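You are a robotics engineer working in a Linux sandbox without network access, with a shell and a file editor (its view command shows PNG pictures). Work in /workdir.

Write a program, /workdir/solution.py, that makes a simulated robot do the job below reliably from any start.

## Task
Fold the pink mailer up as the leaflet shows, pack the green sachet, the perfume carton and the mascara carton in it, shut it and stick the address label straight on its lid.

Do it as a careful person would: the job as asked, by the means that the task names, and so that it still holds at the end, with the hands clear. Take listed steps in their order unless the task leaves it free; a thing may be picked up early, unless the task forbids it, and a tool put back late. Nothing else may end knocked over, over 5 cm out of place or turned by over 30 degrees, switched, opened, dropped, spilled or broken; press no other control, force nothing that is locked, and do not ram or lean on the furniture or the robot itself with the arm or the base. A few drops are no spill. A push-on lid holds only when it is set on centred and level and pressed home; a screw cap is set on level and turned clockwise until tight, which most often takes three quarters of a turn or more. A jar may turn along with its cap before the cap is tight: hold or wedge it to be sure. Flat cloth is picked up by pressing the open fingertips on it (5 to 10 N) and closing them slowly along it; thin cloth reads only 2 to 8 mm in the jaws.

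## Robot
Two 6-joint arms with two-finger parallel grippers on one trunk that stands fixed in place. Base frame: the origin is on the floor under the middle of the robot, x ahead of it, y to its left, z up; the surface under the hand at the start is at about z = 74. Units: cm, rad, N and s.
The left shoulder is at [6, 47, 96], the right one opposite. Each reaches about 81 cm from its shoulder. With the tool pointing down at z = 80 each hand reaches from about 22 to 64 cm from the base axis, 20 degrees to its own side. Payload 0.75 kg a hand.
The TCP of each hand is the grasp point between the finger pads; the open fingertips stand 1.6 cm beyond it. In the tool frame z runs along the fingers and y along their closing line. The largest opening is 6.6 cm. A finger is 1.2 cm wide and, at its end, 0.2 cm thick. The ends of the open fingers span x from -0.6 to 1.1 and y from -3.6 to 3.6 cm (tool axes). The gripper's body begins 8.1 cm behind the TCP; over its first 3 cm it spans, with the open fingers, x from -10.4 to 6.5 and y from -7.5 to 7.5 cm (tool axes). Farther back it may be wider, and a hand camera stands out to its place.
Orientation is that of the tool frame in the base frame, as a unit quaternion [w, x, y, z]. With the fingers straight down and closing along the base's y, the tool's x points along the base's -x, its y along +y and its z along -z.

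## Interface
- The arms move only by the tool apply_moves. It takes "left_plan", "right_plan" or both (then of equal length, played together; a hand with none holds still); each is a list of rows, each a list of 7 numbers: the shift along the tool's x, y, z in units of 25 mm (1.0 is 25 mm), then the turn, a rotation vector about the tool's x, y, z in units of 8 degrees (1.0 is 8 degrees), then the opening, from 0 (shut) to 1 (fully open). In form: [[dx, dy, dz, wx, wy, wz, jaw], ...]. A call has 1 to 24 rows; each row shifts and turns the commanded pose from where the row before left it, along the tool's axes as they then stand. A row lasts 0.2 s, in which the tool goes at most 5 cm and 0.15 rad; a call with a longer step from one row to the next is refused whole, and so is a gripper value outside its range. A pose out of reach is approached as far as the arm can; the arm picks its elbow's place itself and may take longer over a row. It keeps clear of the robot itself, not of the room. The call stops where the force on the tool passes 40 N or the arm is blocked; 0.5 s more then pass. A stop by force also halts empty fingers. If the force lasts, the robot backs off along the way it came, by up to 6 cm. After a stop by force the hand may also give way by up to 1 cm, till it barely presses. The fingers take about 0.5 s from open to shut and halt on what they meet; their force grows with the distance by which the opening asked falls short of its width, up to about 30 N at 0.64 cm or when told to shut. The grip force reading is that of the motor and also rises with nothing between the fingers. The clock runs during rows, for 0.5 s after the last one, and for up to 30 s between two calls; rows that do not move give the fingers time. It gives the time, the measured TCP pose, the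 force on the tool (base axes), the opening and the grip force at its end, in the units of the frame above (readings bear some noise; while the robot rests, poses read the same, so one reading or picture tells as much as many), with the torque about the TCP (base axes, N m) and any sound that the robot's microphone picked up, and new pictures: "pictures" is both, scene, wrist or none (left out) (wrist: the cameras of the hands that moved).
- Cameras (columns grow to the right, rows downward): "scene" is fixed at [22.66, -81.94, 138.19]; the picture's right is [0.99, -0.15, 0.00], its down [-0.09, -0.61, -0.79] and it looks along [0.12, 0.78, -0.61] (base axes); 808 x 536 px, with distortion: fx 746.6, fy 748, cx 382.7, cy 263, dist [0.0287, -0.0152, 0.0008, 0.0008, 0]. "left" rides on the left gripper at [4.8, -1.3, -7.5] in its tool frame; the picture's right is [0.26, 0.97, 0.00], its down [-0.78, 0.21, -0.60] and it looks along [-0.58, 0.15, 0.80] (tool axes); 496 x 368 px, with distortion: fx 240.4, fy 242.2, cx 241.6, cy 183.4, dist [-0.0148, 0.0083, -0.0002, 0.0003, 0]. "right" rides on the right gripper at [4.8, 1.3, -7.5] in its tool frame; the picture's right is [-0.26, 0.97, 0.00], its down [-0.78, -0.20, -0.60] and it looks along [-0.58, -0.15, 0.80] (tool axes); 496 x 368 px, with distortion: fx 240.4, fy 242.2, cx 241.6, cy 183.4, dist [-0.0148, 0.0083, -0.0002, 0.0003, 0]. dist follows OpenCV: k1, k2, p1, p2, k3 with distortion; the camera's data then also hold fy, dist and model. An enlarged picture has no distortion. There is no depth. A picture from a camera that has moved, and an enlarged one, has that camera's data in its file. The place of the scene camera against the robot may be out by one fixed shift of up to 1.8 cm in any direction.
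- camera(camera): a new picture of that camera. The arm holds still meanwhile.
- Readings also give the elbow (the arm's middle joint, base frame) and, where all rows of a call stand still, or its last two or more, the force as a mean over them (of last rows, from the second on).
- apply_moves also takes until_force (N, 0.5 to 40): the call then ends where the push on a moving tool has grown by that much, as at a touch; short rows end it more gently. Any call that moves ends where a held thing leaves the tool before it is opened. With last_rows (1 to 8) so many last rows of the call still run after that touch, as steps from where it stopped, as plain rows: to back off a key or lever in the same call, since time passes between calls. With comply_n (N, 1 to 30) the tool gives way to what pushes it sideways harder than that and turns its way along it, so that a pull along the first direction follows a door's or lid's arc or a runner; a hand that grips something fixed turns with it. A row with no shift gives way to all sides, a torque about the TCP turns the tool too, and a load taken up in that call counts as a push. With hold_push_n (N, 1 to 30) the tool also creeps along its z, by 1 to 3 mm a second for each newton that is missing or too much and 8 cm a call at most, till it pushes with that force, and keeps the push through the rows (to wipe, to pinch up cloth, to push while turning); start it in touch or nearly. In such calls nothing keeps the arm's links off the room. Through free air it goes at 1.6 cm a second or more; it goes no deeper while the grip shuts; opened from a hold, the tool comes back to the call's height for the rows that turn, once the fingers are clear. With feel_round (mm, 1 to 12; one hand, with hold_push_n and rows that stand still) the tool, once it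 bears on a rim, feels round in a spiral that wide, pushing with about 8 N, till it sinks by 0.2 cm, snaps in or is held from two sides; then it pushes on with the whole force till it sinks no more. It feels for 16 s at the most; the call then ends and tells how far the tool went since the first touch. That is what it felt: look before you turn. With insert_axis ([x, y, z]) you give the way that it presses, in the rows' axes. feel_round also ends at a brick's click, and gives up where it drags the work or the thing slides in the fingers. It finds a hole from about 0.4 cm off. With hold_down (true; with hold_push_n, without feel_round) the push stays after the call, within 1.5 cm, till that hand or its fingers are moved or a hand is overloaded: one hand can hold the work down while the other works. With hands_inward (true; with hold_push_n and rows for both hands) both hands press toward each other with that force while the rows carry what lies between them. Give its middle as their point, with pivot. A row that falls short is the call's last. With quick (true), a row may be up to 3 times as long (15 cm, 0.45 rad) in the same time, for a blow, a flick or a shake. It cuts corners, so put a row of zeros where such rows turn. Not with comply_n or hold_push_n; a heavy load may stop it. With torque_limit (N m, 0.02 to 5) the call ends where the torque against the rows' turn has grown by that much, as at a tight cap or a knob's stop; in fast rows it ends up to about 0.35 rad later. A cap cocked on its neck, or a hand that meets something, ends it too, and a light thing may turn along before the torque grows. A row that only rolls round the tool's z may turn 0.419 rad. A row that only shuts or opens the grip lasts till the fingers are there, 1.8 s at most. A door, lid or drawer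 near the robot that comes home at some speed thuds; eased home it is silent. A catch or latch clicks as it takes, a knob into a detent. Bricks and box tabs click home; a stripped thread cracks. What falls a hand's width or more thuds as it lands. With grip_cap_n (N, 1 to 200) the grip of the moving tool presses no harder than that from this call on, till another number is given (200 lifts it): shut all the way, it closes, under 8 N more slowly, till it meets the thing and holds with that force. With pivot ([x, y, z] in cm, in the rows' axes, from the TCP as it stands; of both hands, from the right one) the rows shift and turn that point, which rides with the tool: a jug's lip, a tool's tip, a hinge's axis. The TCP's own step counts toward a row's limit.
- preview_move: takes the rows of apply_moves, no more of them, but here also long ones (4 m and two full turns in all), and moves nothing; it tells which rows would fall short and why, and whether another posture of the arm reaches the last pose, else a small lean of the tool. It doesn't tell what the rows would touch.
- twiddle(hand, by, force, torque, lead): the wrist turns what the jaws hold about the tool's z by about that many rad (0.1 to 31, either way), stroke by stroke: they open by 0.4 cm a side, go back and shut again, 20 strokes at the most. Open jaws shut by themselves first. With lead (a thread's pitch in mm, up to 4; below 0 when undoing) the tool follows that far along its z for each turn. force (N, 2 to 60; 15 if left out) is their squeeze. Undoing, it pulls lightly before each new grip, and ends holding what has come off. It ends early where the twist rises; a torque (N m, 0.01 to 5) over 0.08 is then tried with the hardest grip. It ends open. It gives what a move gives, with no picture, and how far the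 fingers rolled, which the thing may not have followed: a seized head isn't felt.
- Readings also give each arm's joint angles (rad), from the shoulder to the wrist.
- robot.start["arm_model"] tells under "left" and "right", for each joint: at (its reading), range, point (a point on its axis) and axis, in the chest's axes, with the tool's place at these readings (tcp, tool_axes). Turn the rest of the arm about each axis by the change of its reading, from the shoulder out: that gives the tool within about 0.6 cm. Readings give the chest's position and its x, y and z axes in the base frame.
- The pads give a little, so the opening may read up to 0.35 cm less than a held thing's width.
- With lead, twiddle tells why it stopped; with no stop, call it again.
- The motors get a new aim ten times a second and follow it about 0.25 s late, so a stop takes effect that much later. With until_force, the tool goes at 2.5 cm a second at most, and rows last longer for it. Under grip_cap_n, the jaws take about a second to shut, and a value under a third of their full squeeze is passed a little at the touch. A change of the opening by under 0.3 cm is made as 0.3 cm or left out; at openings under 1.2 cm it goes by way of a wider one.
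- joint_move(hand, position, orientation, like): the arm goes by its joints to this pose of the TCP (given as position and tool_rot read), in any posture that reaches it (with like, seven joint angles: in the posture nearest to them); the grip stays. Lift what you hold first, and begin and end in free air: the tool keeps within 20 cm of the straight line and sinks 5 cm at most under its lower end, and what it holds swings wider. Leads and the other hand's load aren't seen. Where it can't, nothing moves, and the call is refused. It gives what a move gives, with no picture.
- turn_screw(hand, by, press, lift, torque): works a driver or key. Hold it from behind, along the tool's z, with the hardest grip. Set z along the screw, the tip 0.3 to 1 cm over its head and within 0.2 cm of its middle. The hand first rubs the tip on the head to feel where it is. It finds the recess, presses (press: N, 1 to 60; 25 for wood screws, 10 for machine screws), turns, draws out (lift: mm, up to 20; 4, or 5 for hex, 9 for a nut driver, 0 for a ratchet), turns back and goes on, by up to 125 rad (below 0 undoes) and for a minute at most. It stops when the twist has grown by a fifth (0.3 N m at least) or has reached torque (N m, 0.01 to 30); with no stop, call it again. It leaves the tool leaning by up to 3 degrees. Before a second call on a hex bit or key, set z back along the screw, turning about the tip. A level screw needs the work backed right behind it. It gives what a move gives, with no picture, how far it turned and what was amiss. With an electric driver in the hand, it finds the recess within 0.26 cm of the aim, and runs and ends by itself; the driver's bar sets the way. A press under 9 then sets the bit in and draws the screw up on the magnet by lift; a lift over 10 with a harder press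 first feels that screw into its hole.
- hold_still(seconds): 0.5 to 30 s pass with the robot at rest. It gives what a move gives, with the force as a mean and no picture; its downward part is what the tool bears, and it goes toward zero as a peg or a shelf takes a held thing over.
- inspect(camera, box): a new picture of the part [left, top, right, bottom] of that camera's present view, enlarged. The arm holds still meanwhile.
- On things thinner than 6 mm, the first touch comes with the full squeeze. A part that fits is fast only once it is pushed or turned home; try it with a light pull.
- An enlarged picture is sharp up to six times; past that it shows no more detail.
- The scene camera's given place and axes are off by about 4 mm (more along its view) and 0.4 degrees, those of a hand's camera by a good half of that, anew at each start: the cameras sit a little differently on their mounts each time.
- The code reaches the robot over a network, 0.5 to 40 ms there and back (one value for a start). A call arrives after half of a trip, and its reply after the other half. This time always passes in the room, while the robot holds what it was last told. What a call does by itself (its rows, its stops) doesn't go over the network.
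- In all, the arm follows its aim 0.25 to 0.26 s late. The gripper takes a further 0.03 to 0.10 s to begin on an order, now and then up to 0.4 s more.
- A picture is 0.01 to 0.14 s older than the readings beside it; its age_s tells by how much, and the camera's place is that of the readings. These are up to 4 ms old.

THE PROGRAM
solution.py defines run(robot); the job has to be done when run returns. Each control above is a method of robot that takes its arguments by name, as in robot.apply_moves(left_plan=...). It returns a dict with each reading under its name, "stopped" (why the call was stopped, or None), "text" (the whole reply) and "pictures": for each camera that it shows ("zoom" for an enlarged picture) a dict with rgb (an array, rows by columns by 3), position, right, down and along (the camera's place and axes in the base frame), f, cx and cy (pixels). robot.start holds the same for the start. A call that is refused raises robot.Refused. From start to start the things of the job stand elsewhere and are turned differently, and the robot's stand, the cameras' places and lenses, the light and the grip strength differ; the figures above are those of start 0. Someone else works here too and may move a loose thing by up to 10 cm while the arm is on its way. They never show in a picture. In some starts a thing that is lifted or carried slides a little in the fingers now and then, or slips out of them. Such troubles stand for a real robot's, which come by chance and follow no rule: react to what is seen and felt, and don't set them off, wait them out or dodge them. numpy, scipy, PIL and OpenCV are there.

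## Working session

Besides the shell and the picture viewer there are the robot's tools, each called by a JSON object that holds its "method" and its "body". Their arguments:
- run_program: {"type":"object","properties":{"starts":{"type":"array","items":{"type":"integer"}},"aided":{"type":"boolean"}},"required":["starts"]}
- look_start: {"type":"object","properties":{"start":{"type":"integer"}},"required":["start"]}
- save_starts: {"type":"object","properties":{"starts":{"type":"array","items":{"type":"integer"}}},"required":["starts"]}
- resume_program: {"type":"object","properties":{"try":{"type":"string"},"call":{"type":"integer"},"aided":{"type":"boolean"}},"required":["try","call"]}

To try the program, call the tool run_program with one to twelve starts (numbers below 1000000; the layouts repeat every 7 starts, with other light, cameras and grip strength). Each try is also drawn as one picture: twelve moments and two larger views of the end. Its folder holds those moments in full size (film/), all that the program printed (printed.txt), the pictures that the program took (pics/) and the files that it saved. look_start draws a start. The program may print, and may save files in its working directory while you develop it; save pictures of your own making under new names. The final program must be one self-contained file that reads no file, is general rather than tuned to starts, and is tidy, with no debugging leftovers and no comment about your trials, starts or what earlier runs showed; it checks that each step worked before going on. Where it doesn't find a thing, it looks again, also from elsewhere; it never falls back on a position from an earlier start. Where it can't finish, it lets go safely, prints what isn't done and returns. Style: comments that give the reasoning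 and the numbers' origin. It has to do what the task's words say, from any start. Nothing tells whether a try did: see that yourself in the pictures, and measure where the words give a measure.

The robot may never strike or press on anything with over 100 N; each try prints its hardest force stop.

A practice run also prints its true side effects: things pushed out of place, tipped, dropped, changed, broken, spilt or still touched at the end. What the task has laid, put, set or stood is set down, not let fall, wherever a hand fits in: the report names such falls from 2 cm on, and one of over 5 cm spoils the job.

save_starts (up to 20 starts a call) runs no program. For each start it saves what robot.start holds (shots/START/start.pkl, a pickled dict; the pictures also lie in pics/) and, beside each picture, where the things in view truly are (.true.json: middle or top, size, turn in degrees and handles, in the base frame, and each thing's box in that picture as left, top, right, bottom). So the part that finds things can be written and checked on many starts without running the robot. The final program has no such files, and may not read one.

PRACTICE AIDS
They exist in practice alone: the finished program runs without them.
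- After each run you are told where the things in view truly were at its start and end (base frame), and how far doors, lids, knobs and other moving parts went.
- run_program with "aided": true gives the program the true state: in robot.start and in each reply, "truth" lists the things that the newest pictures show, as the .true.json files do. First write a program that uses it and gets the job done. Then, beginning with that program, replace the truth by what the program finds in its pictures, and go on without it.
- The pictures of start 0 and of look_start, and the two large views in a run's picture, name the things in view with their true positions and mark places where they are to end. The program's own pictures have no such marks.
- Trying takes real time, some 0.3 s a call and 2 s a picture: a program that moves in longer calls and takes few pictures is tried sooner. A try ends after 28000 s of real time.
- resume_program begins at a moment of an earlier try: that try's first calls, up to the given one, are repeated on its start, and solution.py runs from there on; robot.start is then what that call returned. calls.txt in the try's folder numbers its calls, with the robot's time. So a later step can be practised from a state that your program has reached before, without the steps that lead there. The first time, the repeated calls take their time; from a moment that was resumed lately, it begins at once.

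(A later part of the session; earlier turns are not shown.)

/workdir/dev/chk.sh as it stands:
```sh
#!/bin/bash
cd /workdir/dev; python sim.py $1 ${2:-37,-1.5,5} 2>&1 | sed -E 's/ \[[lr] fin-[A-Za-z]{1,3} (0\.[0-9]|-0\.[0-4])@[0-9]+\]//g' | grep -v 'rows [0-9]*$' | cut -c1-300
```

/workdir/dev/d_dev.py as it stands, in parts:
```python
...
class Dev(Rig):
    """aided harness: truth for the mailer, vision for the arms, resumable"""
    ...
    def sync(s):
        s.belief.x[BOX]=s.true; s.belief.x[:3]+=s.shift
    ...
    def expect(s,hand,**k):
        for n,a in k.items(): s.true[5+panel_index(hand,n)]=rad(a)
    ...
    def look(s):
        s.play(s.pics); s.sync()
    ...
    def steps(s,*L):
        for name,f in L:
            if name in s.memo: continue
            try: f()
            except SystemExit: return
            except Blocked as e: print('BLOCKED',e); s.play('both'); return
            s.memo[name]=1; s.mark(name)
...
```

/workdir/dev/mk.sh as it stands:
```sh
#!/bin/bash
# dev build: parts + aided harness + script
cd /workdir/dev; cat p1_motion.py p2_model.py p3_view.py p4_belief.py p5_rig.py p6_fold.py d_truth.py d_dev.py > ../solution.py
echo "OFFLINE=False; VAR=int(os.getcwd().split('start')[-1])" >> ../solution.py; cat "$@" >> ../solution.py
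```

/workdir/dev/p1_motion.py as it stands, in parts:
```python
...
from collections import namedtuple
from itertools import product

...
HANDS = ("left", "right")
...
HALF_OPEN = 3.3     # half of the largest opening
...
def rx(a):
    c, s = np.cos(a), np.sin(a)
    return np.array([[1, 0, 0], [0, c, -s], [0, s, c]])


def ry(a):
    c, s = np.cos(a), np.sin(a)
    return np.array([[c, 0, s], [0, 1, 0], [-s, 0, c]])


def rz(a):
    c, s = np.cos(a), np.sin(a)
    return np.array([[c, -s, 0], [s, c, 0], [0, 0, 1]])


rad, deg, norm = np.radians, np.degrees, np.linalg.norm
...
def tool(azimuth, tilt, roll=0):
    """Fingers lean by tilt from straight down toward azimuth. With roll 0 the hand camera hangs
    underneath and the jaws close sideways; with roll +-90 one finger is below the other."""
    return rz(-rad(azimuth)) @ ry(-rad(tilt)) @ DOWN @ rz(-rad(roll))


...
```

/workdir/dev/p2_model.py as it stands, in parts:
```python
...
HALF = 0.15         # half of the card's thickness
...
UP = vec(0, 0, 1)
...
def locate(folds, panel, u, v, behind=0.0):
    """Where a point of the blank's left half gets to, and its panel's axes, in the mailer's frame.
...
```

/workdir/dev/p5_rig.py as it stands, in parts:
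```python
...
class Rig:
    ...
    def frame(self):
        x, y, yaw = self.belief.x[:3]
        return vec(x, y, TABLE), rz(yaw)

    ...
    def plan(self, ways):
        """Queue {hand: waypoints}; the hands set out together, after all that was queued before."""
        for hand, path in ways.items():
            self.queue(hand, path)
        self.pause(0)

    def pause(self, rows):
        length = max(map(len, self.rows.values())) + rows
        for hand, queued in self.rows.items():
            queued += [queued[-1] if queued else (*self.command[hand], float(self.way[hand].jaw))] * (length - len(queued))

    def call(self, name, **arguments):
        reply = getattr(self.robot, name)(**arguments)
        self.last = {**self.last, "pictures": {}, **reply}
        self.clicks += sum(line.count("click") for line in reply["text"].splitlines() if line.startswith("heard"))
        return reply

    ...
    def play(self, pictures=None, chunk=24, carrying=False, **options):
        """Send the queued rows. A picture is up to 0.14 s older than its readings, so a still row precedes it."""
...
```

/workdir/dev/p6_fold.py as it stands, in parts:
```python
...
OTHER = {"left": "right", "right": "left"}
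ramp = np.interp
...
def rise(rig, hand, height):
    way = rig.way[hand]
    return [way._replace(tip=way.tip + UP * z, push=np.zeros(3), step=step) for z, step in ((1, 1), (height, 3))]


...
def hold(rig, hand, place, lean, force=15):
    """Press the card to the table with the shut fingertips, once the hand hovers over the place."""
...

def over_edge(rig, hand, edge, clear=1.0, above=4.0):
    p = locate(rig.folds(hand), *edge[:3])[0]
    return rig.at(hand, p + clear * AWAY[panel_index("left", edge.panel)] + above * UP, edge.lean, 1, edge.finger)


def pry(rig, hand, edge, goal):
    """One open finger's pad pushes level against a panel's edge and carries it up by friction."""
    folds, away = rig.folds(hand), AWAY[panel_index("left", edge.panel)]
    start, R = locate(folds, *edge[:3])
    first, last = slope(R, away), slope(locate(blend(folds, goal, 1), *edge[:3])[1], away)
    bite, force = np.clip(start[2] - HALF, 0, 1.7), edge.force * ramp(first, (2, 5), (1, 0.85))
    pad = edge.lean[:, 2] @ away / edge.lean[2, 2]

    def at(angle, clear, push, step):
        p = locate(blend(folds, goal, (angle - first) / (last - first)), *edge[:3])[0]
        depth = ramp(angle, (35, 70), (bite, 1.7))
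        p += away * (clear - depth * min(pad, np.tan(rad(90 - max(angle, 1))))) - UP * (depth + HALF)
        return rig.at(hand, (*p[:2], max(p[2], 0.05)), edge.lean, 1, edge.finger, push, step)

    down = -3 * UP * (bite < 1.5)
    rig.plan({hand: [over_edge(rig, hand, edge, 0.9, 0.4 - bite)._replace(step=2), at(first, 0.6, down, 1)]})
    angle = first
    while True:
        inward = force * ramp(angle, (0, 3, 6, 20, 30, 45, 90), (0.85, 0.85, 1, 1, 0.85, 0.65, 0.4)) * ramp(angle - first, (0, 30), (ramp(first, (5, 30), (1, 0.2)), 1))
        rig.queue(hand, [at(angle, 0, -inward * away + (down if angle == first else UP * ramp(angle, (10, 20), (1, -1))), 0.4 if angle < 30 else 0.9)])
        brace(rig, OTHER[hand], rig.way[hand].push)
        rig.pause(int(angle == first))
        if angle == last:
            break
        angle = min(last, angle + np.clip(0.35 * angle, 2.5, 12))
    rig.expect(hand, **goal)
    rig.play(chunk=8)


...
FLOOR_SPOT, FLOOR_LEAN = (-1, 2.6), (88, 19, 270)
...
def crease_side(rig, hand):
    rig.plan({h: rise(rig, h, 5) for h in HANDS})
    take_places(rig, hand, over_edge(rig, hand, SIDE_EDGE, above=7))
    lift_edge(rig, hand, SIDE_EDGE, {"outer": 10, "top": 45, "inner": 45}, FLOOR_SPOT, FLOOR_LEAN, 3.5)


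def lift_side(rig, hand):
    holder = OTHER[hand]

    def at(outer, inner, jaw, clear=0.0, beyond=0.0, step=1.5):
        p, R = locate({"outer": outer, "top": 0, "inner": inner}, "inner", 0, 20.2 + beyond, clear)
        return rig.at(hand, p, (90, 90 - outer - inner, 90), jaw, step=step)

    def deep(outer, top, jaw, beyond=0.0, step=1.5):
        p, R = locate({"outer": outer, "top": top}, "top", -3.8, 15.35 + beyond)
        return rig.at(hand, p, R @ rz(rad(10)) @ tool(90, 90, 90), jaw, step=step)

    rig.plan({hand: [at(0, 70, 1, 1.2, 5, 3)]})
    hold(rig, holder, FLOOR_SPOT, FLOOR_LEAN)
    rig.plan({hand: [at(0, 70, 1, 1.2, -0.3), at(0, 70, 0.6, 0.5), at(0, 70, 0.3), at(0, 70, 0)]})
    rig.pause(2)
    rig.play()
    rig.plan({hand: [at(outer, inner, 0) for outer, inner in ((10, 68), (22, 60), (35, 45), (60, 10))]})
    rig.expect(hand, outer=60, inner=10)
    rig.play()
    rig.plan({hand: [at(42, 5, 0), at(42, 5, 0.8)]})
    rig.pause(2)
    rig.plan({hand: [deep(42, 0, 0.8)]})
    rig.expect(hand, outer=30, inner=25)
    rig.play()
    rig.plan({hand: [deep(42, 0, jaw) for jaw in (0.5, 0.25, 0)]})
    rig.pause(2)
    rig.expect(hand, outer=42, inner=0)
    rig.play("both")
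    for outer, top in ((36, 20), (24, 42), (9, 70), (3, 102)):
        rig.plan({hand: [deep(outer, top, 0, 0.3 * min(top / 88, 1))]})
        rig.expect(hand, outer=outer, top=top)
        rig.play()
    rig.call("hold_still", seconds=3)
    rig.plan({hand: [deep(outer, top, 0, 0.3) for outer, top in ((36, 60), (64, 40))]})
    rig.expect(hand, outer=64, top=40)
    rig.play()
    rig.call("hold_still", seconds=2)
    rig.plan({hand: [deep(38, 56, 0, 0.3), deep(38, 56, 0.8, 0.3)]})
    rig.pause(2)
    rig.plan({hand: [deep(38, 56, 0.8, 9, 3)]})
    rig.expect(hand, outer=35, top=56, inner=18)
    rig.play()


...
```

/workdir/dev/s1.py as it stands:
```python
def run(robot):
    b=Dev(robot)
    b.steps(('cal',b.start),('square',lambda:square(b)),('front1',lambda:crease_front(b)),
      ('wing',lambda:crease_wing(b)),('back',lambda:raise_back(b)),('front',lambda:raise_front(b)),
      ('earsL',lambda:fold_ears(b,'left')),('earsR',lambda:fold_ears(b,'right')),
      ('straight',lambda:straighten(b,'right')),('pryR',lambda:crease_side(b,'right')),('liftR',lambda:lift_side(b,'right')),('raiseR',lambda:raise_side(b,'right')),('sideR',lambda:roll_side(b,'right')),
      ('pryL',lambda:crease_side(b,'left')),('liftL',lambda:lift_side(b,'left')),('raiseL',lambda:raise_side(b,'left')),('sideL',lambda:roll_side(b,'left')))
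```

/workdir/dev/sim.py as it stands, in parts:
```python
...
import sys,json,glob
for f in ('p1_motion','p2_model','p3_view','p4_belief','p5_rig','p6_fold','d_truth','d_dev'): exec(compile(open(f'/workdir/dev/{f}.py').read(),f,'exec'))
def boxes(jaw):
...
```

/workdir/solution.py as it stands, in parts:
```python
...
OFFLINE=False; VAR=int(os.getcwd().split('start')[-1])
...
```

```bash
cd /workdir/dev; python - <<'E'
s=open('p6_fold.py').read()
s=s.replace("def over_edge(rig, hand, edge, clear=1.0, above=4.0):","def over_edge(rig, hand, edge, clear=1.3, above=4.0):")
s=s.replace("""    down = -3 * UP * (bite < 1.5)
    rig.plan({hand: [over_edge(rig, hand, edge, 0.9, 0.4 - bite)._replace(step=2), at(first, 0.6, down, 1)]})""","""    down = -4 * UP * (bite < 1.5)
    rig.plan({hand: [over_edge(rig, hand, edge, 1.3, 0.4 - bite)._replace(step=2), at(first, 1.1, down, 1)]})
    rig.pause(1)""")
i=s.index('def lift_side')
s=s[:i]+'''def lift_side(rig, hand):
    holder = OTHER[hand]

    def at(outer, inner, jaw, clear=0.0, beyond=0.0, step=1.5):
        p, R = locate({"outer": outer, "top": 0, "inner": inner}, "inner", 0, 20.2 + beyond, clear)
        return rig.at(hand, p, (90, 90 - outer - inner, 90), jaw, step=step)

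    def deep(outer, top, jaw, beyond=0.0, step=1.5):
        p, R = locate({"outer": outer, "top": top}, "top", -3.8, 15.35 + beyond)
        return rig.at(hand, p, R @ rz(rad(10)) @ tool(90, 90, 90), jaw, step=step)

    rig.plan({hand: [at(0, 70, 1, 1.2, 5, 3)]})
    hold(rig, holder, FLOOR_SPOT, FLOOR_LEAN)
    rig.plan({hand: [at(0, 70, 1, 1.2, -0.3), at(0, 70, 0.6, 0.5), at(0, 70, 0.3), at(0, 70, 0)]})
    rig.pause(2)
    rig.play()
    rig.plan({hand: [at(outer, inner, 0) for outer, inner in ((10, 68), (22, 60), (35, 45), (60, 10))]})
    rig.expect(hand, outer=60, inner=10)
    rig.play()
    rig.plan({hand: [at(42, 5, 0), at(42, 5, 0.8)]})
    rig.pause(2)
    rig.plan({hand: [deep(42, 0, 0.8)]})
    rig.expect(hand, outer=30, inner=25)
    rig.play()
    rig.plan({hand: [deep(42, 0, jaw) for jaw in (0.5, 0.25, 0)]})
    rig.pause(2)
    rig.expect(hand, outer=42, inner=0)
    rig.play()
    rig.plan({hand: [deep(outer, top, 0, 0.3 * min(top / 88, 1)) for outer, top in ((36, 20), (24, 42), (9, 70), (3, 102))]})
    rig.expect(hand, outer=3, top=102)
    rig.play()
    rig.call("hold_still", seconds=6)
    rig.plan({hand: [deep(outer, top, 0, 0.3) for outer, top in ((30, 70), (50, 55))]})
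    rig.expect(hand, outer=50, top=55)
    rig.play()
    rig.plan({hand: [deep(32, 60, 0, 0.3), deep(32, 60, 0.8, 0.3)]})
    rig.pause(2)
    rig.plan({hand: [deep(32, 60, 0.8, 9, 3)]})
    rig.expect(hand, outer=25, top=56, inner=22)
    rig.look()


def side_way(rig, hand, v, z, tilt, width, inward=0.0, down=0.0, step=1.0):
    lean = rx(-rad(tilt)) @ ry(-rad(ramp(tilt, (0, 40, 55), (20, 10, 5)))) @ tool(90, 0, 90)
    return rig.at(hand, (-1.0, v, z), lean, width / (2 * HALF_OPEN), 1, (0, -inward, -down), step)


def raise_side(rig, hand):
    at = partial(side_way, rig, hand)
    rig.plan({hand: [at(19, 9, 30, 0, step=3), at(17.7, 1.5, 30, 0, step=2), at(15, 1.2, 38, 0)]})
    rig.play()
    rig.plan({hand: [at(13.5, 1.5, 42, 0, 1), at(11.5, 3.6, 42, 0, 2), at(9.5, 4.3, 42, 0, 3)]})
    rig.expect(hand, outer=90)
    rig.play()
    rig.call("hold_still", seconds=5)
    rig.plan({hand: [at(12, 4, 42, 0), at(15.5, 3.4, 42, 0), at(17.2, 3.4, 48, 4.8, step=2)]})
    rig.expect(hand, outer=50)
    rig.look()


def roll_side(rig, hand):
    holder, at = OTHER[hand], partial(side_way, rig, hand)
    rig.plan({hand: [at(v, z, tilt, 4.8, 1.5) for v, z, tilt in ((14, 3.4, 55), (12, 3.5, 55), (10.7, 3.8, 53))]
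              + [at(9.5, 3.9, 48, 4.8, 2.5)]})
    rig.expect(hand, outer=90, inner=35)
    rig.play()
    rig.plan({hand: [at(9.5, 3.8, 33, 4.8, 2.5), at(9.5, 3.7, 18, 4.6, 2.5), at(9.5, 3.7, 18, 4.6)]})
    rig.expect(hand, top=70, inner=47)
    rig.play()
    rig.plan({holder: rise(rig, holder, 8) + [rig.at(holder, (-3, 14, 11), FLOOR_LEAN, 0)]})
    rig.play()


def lock_side(rig, hand):
    at, clicks = partial(side_way, rig, hand), rig.clicks

    def nip(z, tilt, width, down=0.0):
        return at(9.5 + (z - 6.5) * np.tan(rad(tilt)), z, tilt, width, 0, down, 0.6)

    for _ in range(3):
        rig.plan({hand: [at(9.5, 3.3, 5, 4), nip(2.7, -6, 3.4), nip(2.4, -15, 3), nip(2.3, -15, 2.3)]})
        rig.expect(hand, top=75, inner=100)
        rig.play()
        rig.plan({hand: [nip(2.2, -15, 2, 3)._replace(jaw=0)]})
        rig.pause(3)
        rig.play()
        rig.plan({hand: [nip(z, -15, 2.2, down)._replace(jaw=0) for z, down in ((2, 10), (1.3, 18))]})
        rig.pause(2)
        rig.play(grip_cap_n=9)
        rig.plan({hand: [nip(1.4, -15, 2.8, 3)]})
        rig.pause(1)
        rig.plan({hand: [at(10.3, 2.5, 0, 3.8), at(9.9, 3.6, 20, 4.6), at(9.9, 3.8, 50, 4.2)]})
        rig.play(grip_cap_n=200)
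        rig.plan({hand: [at(9.9, 3.2, 50, 3.7, 0.15 * down, down) for down in (3, 10, 18)]})
        rig.pause(3)
        rig.play()
        if rig.clicks >= clicks + 2:
            break
        rig.plan({hand: [at(9.6, 3.8, 45, 4.6), at(9.5, 3.7, 18, 4.6)]})
    rig.plan({hand: [at(10.2, 4, 48, 4.6), at(14, 7.5, 45, 4.6, step=2)]})
    rig.expect(hand, outer=90, top=85, inner=95)
    rig.look()
'''
open('p6_fold.py','w').write(s)
s=open('p1_motion.py').read().replace("from itertools","from functools import partial\nfrom itertools"); open('p1_motion.py','w').write(s)
s=open('s1.py').read()
s=s.replace("roll_side(b,'right')),","roll_side(b,'right')),('lockR',lambda:lock_side(b,'right')),").replace("roll_side(b,'left')))","roll_side(b,'left')),('lockL',lambda:lock_side(b,'left')))")
open('s1.py','w').write(s)
E
cat > s3.py <<'E'
def run(robot):
    b=Dev(robot)
    b.steps(('pryL',lambda:crease_side(b,'left')),('liftL',lambda:lift_side(b,'left')),('raiseL',lambda:raise_side(b,'left')),('sideL',lambda:roll_side(b,'left')),('lockL',lambda:lock_side(b,'left')))
E
./chk.sh s1.py | sed -n '/== liftL/,/== lockL/p'; ./mk.sh s3.py
```

```text
== liftL t 269
raise_side:374 rows 8 [l fin-Li -0.6@0]
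== raiseL t 277
roll_side:387 rows 8 [l rail-cmd 0.6@2]
== sideL t 283
lock_side:399 rows 7 [l brkt-Lid 0.7@0] [l brkt-Flap 0.2@0]
lock_side:402 rows 4 [l fin-Lo -0.7@0] [l fin-Lt -0.7@0] [l fin-Li -0.6@0] [l fin-Lfe -0.6@2]
lock_side:405 rows 5 [l rail-F 0.4@4] [l cube-F 0.6@4] [l brkt-Lid 0.7@2] [l fin-Lo -0.8@2] [l fin-Lt -0.8@2] [l fin-Li -0.7@0] [l fin-Lfe -0.7@0]
lock_side:409 rows 17 [l rail-F 0.4@0] [l cube-F 0.6@2] [l brkt-Lid 0.1@6] [l brkt-Flap 0.1@6] [l brkt-Lw -0.1@12] [l qdot 0.8@16]
lock_side:399 rows 18 [l brkt-Flap 0.8@12] [l brkt-Lw -0.0@6]
lock_side:402 rows 4 [l fin-Lo -0.7@0] [l fin-Lt -0.7@0] [l fin-Li -0.6@0] [l fin-Lfe -0.6@2]
lock_side:405 rows 5 [l rail-F 0.4@4] [l cube-F 0.6@4] [l brkt-Lid 0.7@2] [l fin-Lo -0.8@2] [l fin-Lt -0.8@2] [l fin-Li -0.7@0] [l fin-Lfe -0.7@0]
lock_side:409 rows 17 [l rail-F 0.4@0] [l cube-F 0.6@2] [l brkt-Lid 0.1@6] [l brkt-Flap 0.1@6] [l brkt-Lw -0.1@12] [l qdot 0.8@16]
lock_side:399 rows 18 [l brkt-Flap 0.8@12] [l brkt-Lw -0.0@6]
lock_side:402 rows 4 [l fin-Lo -0.7@0] [l fin-Lt -0.7@0] [l fin-Li -0.6@0] [l fin-Lfe -0.6@2]
lock_side:405 rows 5 [l rail-F 0.4@4] [l cube-F 0.6@4] [l brkt-Lid 0.7@2] [l fin-Lo -0.8@2] [l fin-Lt -0.8@2] [l fin-Li -0.7@0] [l fin-Lfe -0.7@0]
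lock_side:409 rows 17 [l rail-F 0.4@0] [l cube-F 0.6@2] [l brkt-Lid 0.1@6] [l brkt-Flap 0.1@6] [l brkt-Lw -0.1@12] [l qdot 0.8@16]
lock_side:418 rows 22 [l brkt-Lw -0.0@6] [l qdot 0.8@18]
== lockL t 324
```

{"method": "resume_program", "body": {"try": "053_start1", "call": 133, "aided": true}}

```text
start 1: the program ran to its end; ended at 387 s after 37 calls; force stops 0; side effects: none; picture: runs/054_start1/film.png
truly, at the start (base frame, cm): pink mailer middle [35.0, -4.4, 74.1], turned -60.0 degrees; green sachet middle [48.2, -32.6, 78.4], turned -91.0 degrees; pink mailer inside top [35.4, -4.2, 74.3], turned -60.0 degrees; perfume carton middle [40.7, -32.4, 77.2], turned -89.0 degrees; mascara carton middle [33.2, -32.3, 77.2], turned -83.0 degrees; address label middle [39.2, 38.8, 81.5], turned -110.0 degrees; sample block middle [40.2, -32.4, 75.2], turned -91.0 degrees; pink mailer left outer wall middle [28.8, 6.4, 74.1], turned to -0.0 degrees (shut 90.0, open 0.0); pink mailer right inner wall middle [44.7, -21.3, 74.1], turned to 0.0 degrees (shut 90.0, open 0.0); pink mailer left back ear middle [36.9, 9.9, 74.1], turned to 0.0 degrees (shut 90.0, open 0.0); pink mailer right wall top middle [43.0, -18.3, 74.1], turned to 0.0 degrees (shut 90.0, open 0.0); pink mailer back wall middle [42.7, 0.0, 74.1], turned to -0.0 degrees (shut 90.0, open 0.0); pink mailer right front ear middle [33.2, -18.7, 74.1], turned to -0.0 degrees (shut 90.0, open 0.0); pink mailer left wall top middle [27.1, 9.5, 74.1], turned to 0.0 degrees (shut 90.0, open 0.0); pink mailer right outer wall middle [41.3, -15.3, 74.1], turned to -0.0 degrees (shut 90.0, open 0.0); pink mailer left front ear middle [21.8, 1.3, 74.1], turned to -0.0 degrees (shut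 90.0, open 0.0)
truly, at the end (base frame, cm): pink mailer middle [40.1, 1.4, 74.1], turned -87.0 degrees; green sachet middle [48.2, -32.6, 78.4], turned -91.0 degrees; pink mailer inside top [40.5, 1.4, 74.3], turned -87.0 degrees; perfume carton middle [40.7, -32.4, 77.2], turned -89.0 degrees; mascara carton middle [33.2, -32.3, 77.2], turned -83.0 degrees; address label middle [39.2, 38.8, 81.5], turned -110.0 degrees; pink mailer left wall top middle [39.6, 10.4, 80.5], turned to 81.8 degrees (shut 90.0, open 0.0); pink mailer left lid wing middle [45.1, 12.2, 86.0], turned to 8.3 degrees (shut 90.0, open 0.0); pink mailer left outer wall middle [39.6, 10.8, 77.3], turned to 89.6 degrees (shut 90.0, open 0.0); pink mailer left inner wall middle [39.6, 10.1, 77.4], turned to 97.5 degrees (shut 90.0, open 0.0); pink mailer left front ear middle [36.4, 10.3, 77.2], turned to 89.5 degrees (shut 90.0, open 0.0); pink mailer left back ear middle [42.8, 10.6, 77.2], turned to 89.5 degrees (shut 90.0, open 0.0); pink mailer right wall top middle [40.6, -7.6, 80.5], turned to 82.2 degrees (shut 90.0, open 0.0); pink mailer right lid wing middle [46.5, -8.8, 86.0], turned to 1.2 degrees (shut 90.0, open 0.0); pink mailer right outer wall middle [40.6, -7.9, 77.3], turned to 89.6 degrees (shut 90.0, open 0.0); pink mailer right inner wall middle [40.6, -7.2, 77.4], turned to 97.1 degrees (shut 90.0, open 0.0)
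truly, parts that move: pink mailer left outer wall turns from 90 (shut) to 0 (open) degrees: -0 at the start, -0 to 90.4 on the way, 89.6 at the end; pink mailer right inner wall turns from 90 (shut) to 0 (open) degrees: 0 at the start, 0 to 97.2 on the way, 97.1 at the end; pink mailer left back ear turns from 90 (shut) to 0 (open) degrees: 0 at the start, 0 to 90.7 on the way, 89.5 at the end; pink mailer right wall top turns from 90 (shut) to 0 (open) degrees: 0 at the start, 0 to 82.2 on the way, 82.2 at the end; pink mailer back wall turns from 90 (shut) to 0 (open) degrees: -0 at the start, -0 to 88 on the way, 88 at the end; pink mailer right front ear turns from 90 (shut) to 0 (open) degrees: -0 at the start, -0 to 89.5 on the way, 89.5 at the end; pink mailer left wall top turns from 90 (shut) to 0 (open) degrees: 0 at the start, -4.1 to 89.6 on the way, 81.8 at the end; pink mailer right outer wall turns from 90 (shut) to 0 (open) degrees: -0 at the start, -0 to 89.6 on the way, 89.6 at the end
| 38.7 0.7 1.5
145 321.6 l -0.4 14.5 5.9 F 0 3 -4 w6.6/0; r -0.9 2.6 0.3 F -4 8 22 w0.0/19; Lo=14 Lt=9 Li=46 | 38.7 0.8 1.4
146 323.3 l -0.3 11.6 7.5 F -4 8 1 w6.6/1; r -0.9 2.7 0.3 F -4 7 20 w0.0/19; Lo=26 Lt=14 Li=72 | 38.7 0.8 1.4
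147 326.0 l -0.1 18.8 8.6 F 0 0 -3 w6.6/0; r -1.0 2.8 1.8 F -0 -1 -4 w0.0/19; F=88 B=88 Lo=8 Li=34 Lfe?89 Lbe?91 Lw=3 Ro=90 Rt=82 Ri=97 Rfe?90 Rbe=90 | 38.7 0.7 1.4
148 326.9 l -0.3 18.8 10.6 F -1 1 -4 w6.6/0; r -1.1 2.7 2.6 F -0 -1 -4 w0.0/19; F=88 B=88 Lo?8 Li=34 Lfe?89 Lbe?91 Lw=3 Ro=90 Rt=82 Ri=97 Rfe?90 Rbe=90 | 38.7 0.7 1.4
== mark pryL call 148 t 326.9
149 328.7 l -0.2 20.5 8.2 F 1 -2 3 w6.6/0; r -1.0 2.7 0.3 F -2 4 16 w0.0/19;  | 38.7 0.7 1.4
  touch right 0.34 -> 0.35
150 331.6 l 0.0 17.3 4.4 F -3 2 0 w0.2/24; r -1.0 2.7 0.3 F -2 3 19 w0.0/19; Lo=12 Lt=6 Li=50 | 38.7 0.8 1.4
151 333.8 l -0.4 14.2 9.2 F 9 -8 -10 w0.2/24; Lo=58 Lt=-2 Li=13 | 38.5 0.9 3.0 z74.3 t1
152 337.2 l -4.0 13.6 4.6 F 1 0 3 w5.3/0; Lo=26 Lt=1 Li=25 | 38.4 1.1 3.4
153 339.6 Lo=44 Lt=-4 Li=8 | 38.4 1.1 3.4
154 343.1 l -2.3 15.8 1.3 F 2 8 3 w0.4/22; B=86 Lo=7 Lt=66 Li=35 | 39.0 0.7 -0.2
156 351.0 l -3.1 13.7 5.2 F 0 7 -0 w0.3/19; B=88 Lo=47 Lt=40 Li=21 | 38.8 0.8 1.5
157 353.7 l -3.7 14.3 12.4 F -0 1 -5 w5.3/0; F=88 B=88 Lo?25 Lt=36 Li=21 Lfe=89 Lbe?91 Lw=8 Ro=90 Rt=82 Ri=97 Rfe?90 Rbe?90 | 38.8 0.8 1.6
== mark liftL call 157 t 353.7
158 357.0 l -1.1 15.5 1.2 F -8 10 7 w0.0/19; Lo=17 Lt=47 | 38.8 0.8 1.4
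159 359.1 l -0.9 9.2 4.9 F -1 3 -4 w0.0/19; Lo=88 Lt=36 Li=22 | 39.3 0.2 -1.1
161 367.0 l -1.2 15.3 5.6 F 3 -3 -5 w4.8/0; F=88 B=88 Lo=49 Lt=36 Li=22 Lfe=90 Lbe=91 Lw?8 Ro=90 Rt=82 Ri=97 Rfe?90 Rbe?90 | 39.3 0.2 -1.0
== mark raiseL call 161 t 367.0
162 369.7 l -1.1 7.8 6.1 F -3 5 -3 w4.9/1; Lo=90 Lt=42 Li=31 | 39.3 0.2 -0.9
163 372.1 l -0.9 7.4 4.9 F -4 4 2 w4.7/1; Lt=63 Li=48 | 39.4 0.2 -0.9
164 374.6 r -2.9 14.2 10.9 F 5 -6 -2 w0.0/19; Lo=87 Lt=64 Li=50 | 39.4 -0.1 -1.0
== mark sideL call 164 t 374.6
165 376.5 l -0.9 8.8 2.9 F 5 -6 3 w2.6/13; Lo=90 Lt=90 Li=73 | 39.4 0.4 -1.9
166 377.8 l -0.9 9.2 2.9 F 5 -5 5 w1.3/24; Lt=68 Li=112 | 39.4 0.1 -2.4
  !! ['heard: click, click']
167 379.3 l -1.2 9.6 1.1 F 2 -3 18 w1.7/9; Lt=82 Li=98 | 39.2 0.4 -2.2
168 383.0 l -1.2 8.3 5.5 F 3 -4 -1 w4.3/0; Lbe=90 | 39.2 -0.2 -2.3
169 385.0 l -2.3 9.4 2.6 F 2 -1 5 w3.7/0; F=89 | 39.0 1.0 -3.0 z76.0 t12
170 386.9 l -1.3 12.3 9.4 F 6 -2 -4 w4.6/0; F?89 B?88 Lo=90 Lt=82 Li=98 Lfe=90 Lbe=90 Lw=8 Ro=90 Rt=82 Ri=97 Rfe?90 Rbe?90 | 40.1 1.4 3.1
== mark lockL call 170 t 386.9
```

```bash
cd /workdir/dev; python - <<'E'
s=open('p6_fold.py').read()
i=s.index('def lock_side')
s=s[:i]+'''def lock_side(rig, hand):
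    at, clicks = partial(side_way, rig, hand), rig.clicks

    def nip(z, tilt, width, down=0.0):
        return at(9.5 + (z - 6.5) * np.tan(rad(tilt)), z, tilt, width, 0, down, 0.6)

    for grip in (9, 12, 14):
        rig.plan({hand: [at(9.5, 3.3, 5, 4), nip(2.8, -6, 3.4), nip(2.6, -15, 3), nip(2.5, -15, 2.3)]})
        rig.expect(hand, top=75, inner=100)
        rig.play()
        rig.plan({hand: [nip(2.4, -15, 2, 3)._replace(jaw=0)]})
        rig.pause(3)
        rig.play()
        rig.plan({hand: [nip(z, -15, 2.2, down)._replace(jaw=0) for z, down in ((2.1, 10), (1.3, 2 * grip))]})
        rig.pause(2)
        rig.play(grip_cap_n=grip)
        rig.plan({hand: [nip(1.5, -15, 2.8, 3)]})
        rig.pause(1)
        rig.plan({hand: [at(10.6, 2.5, -3, 4)]})
        rig.play(grip_cap_n=200)
        if rig.clicks >= clicks + 2:
            break
    rig.plan({hand: [at(11.3, 3, 0, 4.8), at(11.3, 9, 0, 4.8, step=2)]})
    rig.expect(hand, outer=90, top=85, inner=95)
    rig.look()
'''
open('p6_fold.py','w').write(s)
E
cat > p7_shut.py <<'E'


def aside(rig, hand, lean, jaw=1):
    return rig.at(hand, (-2, 20, 16), lean, jaw)


def crease_flap(rig, hand):
    folds, skew = rig.folds(hand), 18

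    def at(angle, jaw, beyond=0.0, step=1.5):
        p, R = locate({**folds, "flap": angle}, "flap", 23.7 + beyond, 2.5 + 0.3 * beyond)
        return rig.at(hand, p, R @ tool(180 - skew, 90, 90), jaw, push=(0, 0, -2 * (jaw == 0)), step=step)

    rig.plan({hand: [aside(rig, hand, (90, 30, 0))._replace(step=4), rig.at(hand, (3, 14, 25), (90, 30, 0), 1), at(0, 1, 6, 4), at(0, 1, step=2)]})
    rig.play()
    rig.plan({hand: [at(0, 0.4), at(0, 0)]})
    rig.pause(2)
    rig.play()
    for angles in ((15, 30), (50, 70), (88, 105)):
        rig.plan({hand: [at(angle, 0) for angle in angles]})
        rig.expect(hand, flap=angles[-1])
        rig.play()
    rig.call("hold_still", seconds=5)
    rig.plan({hand: [at(85, 0), at(62, 0), at(62, 0.5)]})
    rig.pause(1)
    rig.plan({hand: [at(62, 0.5, 6.5, 2)]})
    rig.expect(hand, flap=60)
    rig.look()


def squeeze_flap(rig, hand):
    folds = rig.folds(hand)

    def at(angle, width, clear=0.0, force=0.0, step=1.0):
        p, R = locate({**folds, "flap": angle}, "flap", 27.0, 1.0, HALF + clear)
        lean = locate(folds, "lid", 0, 0)[1] @ tool(160, 90, 90)
        return rig.at(hand, p, lean, width / (2 * HALF_OPEN), -1, (0, 0, -force), step)

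    start = folds["flap"]
    rig.plan({hand: [at(start, 6, 2.5, step=3), at(start, 6, 0.5)]})
    rig.play()
    for angle, width in ((75, 6), (90, 6), (110, 5.6), (130, 4.6), (150, 3.2), (165, 2)):
        rig.plan({hand: [at(angle, width, force=ramp(angle, (60, 90, 150), (3, 5, 2)))]})
        rig.expect(hand, flap=angle)
        rig.play()
    rig.plan({hand: [at(176, 0.6)._replace(jaw=0)]})
    rig.pause(2)
    rig.expect(hand, flap=174)
    rig.look()


def wing_way(rig, hand, folds, angle, width, clear=0.0, force=0.0, step=1.2):
    p, R = locate({**folds, "wing": angle}, "wing", 18.2, 8.18 + 3.8, HALF + clear)
    lean = locate(folds, "lid", 0, 0)[1] @ tool(118, 90, 90)
    return rig.at(hand, p, lean, width / (2 * HALF_OPEN), -1, force * R[:, 2], step)


def squeeze_wing(rig, hand):
    folds = rig.folds(hand)
    at, start = partial(wing_way, rig, hand, folds), folds["wing"]
    first = at(start, 5.5, 2.2, step=3)
    out = rig.at(hand, (0, 1, 0), (0, 0, 0), 0).tip - rig.frame()[0]
    rig.plan({hand: [first._replace(tip=first.tip + 6 * out + 2 * UP, step=4), first]})
    rig.play()
    for angles in ((start, 25), (45, 65), (90, 110), (130, 150)):
        rig.plan({hand: [at(angle, ramp(angle, (100, 150), (5.5, 3.3)), force=2) for angle in angles]})
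        rig.expect(hand, wing=angles[-1])
        rig.play()
    rig.plan({hand: [at(170, 1.1)._replace(jaw=0)]})
    rig.pause(2)
    rig.expect(hand, wing=165)
    rig.look()


def leave_flap(rig, hand):
    way = rig.way[hand]
    rig.plan({hand: [way._replace(jaw=0.35)]})
    rig.pause(2)
    rig.plan({hand: [way._replace(jaw=0.35, tip=way.tip - 8 * way.R[:, 2], step=2), rig.at(hand, (8, 17, 20), (90, 45, 0), 0.8)]})
    rig.look()


def crease_lid(rig):
    folds = rig.folds("left")
    for angles in ((12, 24), (40, 58)):
        rig.plan({hand: [wing_way(rig, hand, {**folds, "lid": angle}, 170, 1.1)._replace(jaw=0, push=-2 * UP) for angle in angles] for hand in HANDS})
        rig.expect("left", lid=angles[-1])
        rig.play()
    rig.call("hold_still", seconds=6)
    folds["lid"] = 33
    rig.plan({hand: [wing_way(rig, hand, folds, 170, 1.1)._replace(jaw=0)] for hand in HANDS})
    rig.expect("left", lid=33)
    rig.play()
    for angle, width in ((150, 3.3), (120, 5), (90, 5.5)):
        rig.plan({hand: [wing_way(rig, hand, folds, angle, width)] for hand in HANDS})
        for hand in HANDS:
            rig.expect(hand, wing=angle, flap=100)
        rig.play()
    rig.plan({hand: [wing_way(rig, hand, folds, 90, 5.5, 5, step=2)] for hand in HANDS})
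    rig.look()


def shut_lid(rig, hand):
    folds = rig.folds(hand)

    def at(angle, width, clear=0.0, force=0.0, step=1.0):
        p = locate({**folds, "lid": angle}, "lid", 19.8, 1.0, HALF)[0] + clear * UP
        return rig.at(hand, p, ry(-rad(ramp(angle, (30, 60), (-10, 12)))) @ tool(90, 18, 0), width / (2 * HALF_OPEN), 1, (0, 0, -force), step)

    start = folds["lid"]
    rig.plan({hand: [at(start, 4.4, 7, step=3), at(start, 4.4, 0.5)], OTHER[hand]: [aside(rig, OTHER[hand], (90, 50, 0))]})
    rig.play()
    for angle, width in ((42, 4.3), (52, 4.2), (60, 4.1), (68, 4.1), (72, 6.6), (82, 6.6), (92, 6.6)):
        rig.plan({hand: [at(angle, width, force=ramp(angle, (30, 60, 92), (2, 4, 6)))]})
        rig.expect(hand, lid=angle)
        rig.play()
    rig.call("hold_still", seconds=6)
    rig.play("both")
    rig.plan({hand: [at(92, 6.6, clear) for clear in (0, 2, 8)]})
    rig.look()
E
sed -i 's/p6_fold.py d_truth.py/p6_fold.py p7_shut.py d_truth.py/' mk.sh; sed -i "s/'p6_fold','d_truth'/'p6_fold','p7_shut','d_truth'/" sim.py
cat > s5.py <<'E'
def run(robot):
    b=Dev(robot)
    if OFFLINE:
        for h in HANDS: b.expect(h,front=88,back=88,outer=90,top=82,inner=97,front_ear=90,back_ear=90)
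        b.sync(); b.plan({'left':[b.at('left',(-1,12,9),(90,45,90),.7)],'right':[b.at('right',(-3,14,11),FLOOR_LEAN,0)]}); b.play()
    b.steps(('flap1',lambda:crease_flap(b,'left')),('flap2',lambda:squeeze_flap(b,'left')),
      ('wingR',lambda:(b.plan({'right':[aside(b,'right',(90,30,0))]}),squeeze_wing(b,'right'))),('leave',lambda:leave_flap(b,'left')),('wingL',lambda:squeeze_wing(b,'left')),
      ('lid1',lambda:crease_lid(b)),('lid2',lambda:shut_lid(b,'left')))
E
./chk.sh s5.py 40,1.4,3
```

```text
crease_flap:18 rows 4 [l fin-Flap 0.0@2]
crease_flap:22 rows 5 [l fin-Flap -0.8@2]
crease_flap:22 rows 8 [l fin-Flap -0.6@4]
crease_flap:22 rows 6 [l rail-F 0.8@5] [l rail-Lt 0.7@5] [l rail-Li 0.7@5] [l fin-Flap -0.7@2]
crease_flap:28 rows 13 [l fin-Flap -0.8@4]
== flap1 t 21
squeeze_flap:41 rows 16 [l reach 0.1@12]
squeeze_flap:45 rows 1 [l fin-Flap 0.6@0]
squeeze_flap:49 rows 3 [l fin-Flap -0.1@2]
== flap2 t 31
squeeze_wing:64 rows 20 [l fin-Flap -0.1@0]
squeeze_wing:68 rows 4 [l fin-Flap -0.1@0]
squeeze_wing:68 rows 4 [l fin-Flap -0.1@0]
squeeze_wing:68 rows 4 [l fin-Flap -0.1@0]
squeeze_wing:68 rows 2 [l fin-Flap -0.1@0]
squeeze_wing:72 rows 3 [l fin-Flap -0.1@0] [r fin-Flap -0.1@0]
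== wingR t 42
leave_flap:80 rows 11 [r fin-Flap -0.1@0]
== leave t 44
squeeze_wing:64 rows 6 [r fin-Flap -0.1@0]
squeeze_wing:68 rows 4 [r fin-Flap -0.1@0]
squeeze_wing:68 rows 4 [r fin-Flap -0.1@0]
squeeze_wing:68 rows 4 [r fin-Flap -0.1@0]
squeeze_wing:68 rows 2 [r fin-Flap -0.1@0]
squeeze_wing:72 rows 3 [l fin-Flap -0.1@0] [r fin-Flap -0.1@0]
== wingL t 52
crease_lid:88 rows 4 [l fin-Lid -0.6@2] [l fin-Flap -0.7@2] [l fin-Lw -0.7@2] [r fin-Lid -0.6@2] [r fin-Flap -0.7@2] [r fin-Rw -0.7@2]
crease_lid:88 rows 45 [l q46 0.5@0] [l fin-Lid -0.8@28] [l fin-Flap -0.7@26] [l fin-Lw -0.7@34] [r q46 0.8@2] [r fin-Lid -0.8@34] [r fin-Flap -0.7@28] [r fin-Rw -0.7@36]
crease_lid:93 rows 4 [l q46 0.0@3] [l fin-Lid -0.8@2] [l fin-Flap -0.7@2] [l fin-Lw -0.7@2] [r q46 0.0@2] [r fin-Lid -0.5@2] [r fin-Flap -0.3@2] [r fin-Rw -0.5@2]
crease_lid:98 rows 1 [l q46 0.0@0] [l fin-Flap 0.2@0] [r q46 0.0@0] [r fin-Flap 0.6@0]
crease_lid:98 rows 2 [l q46 0.0@1] [r q46 0.0@1]
crease_lid:98 rows 2 [l q46 0.0@0] [r q46 0.0@1]
crease_lid:100 rows 3 [l q46 0.1@0] [r q46 0.0@2]
== lid1 t 68
shut_lid:112 rows 51 [l q46 0.8@0] [r q46 0.7@0]
== lid2 t 88
```

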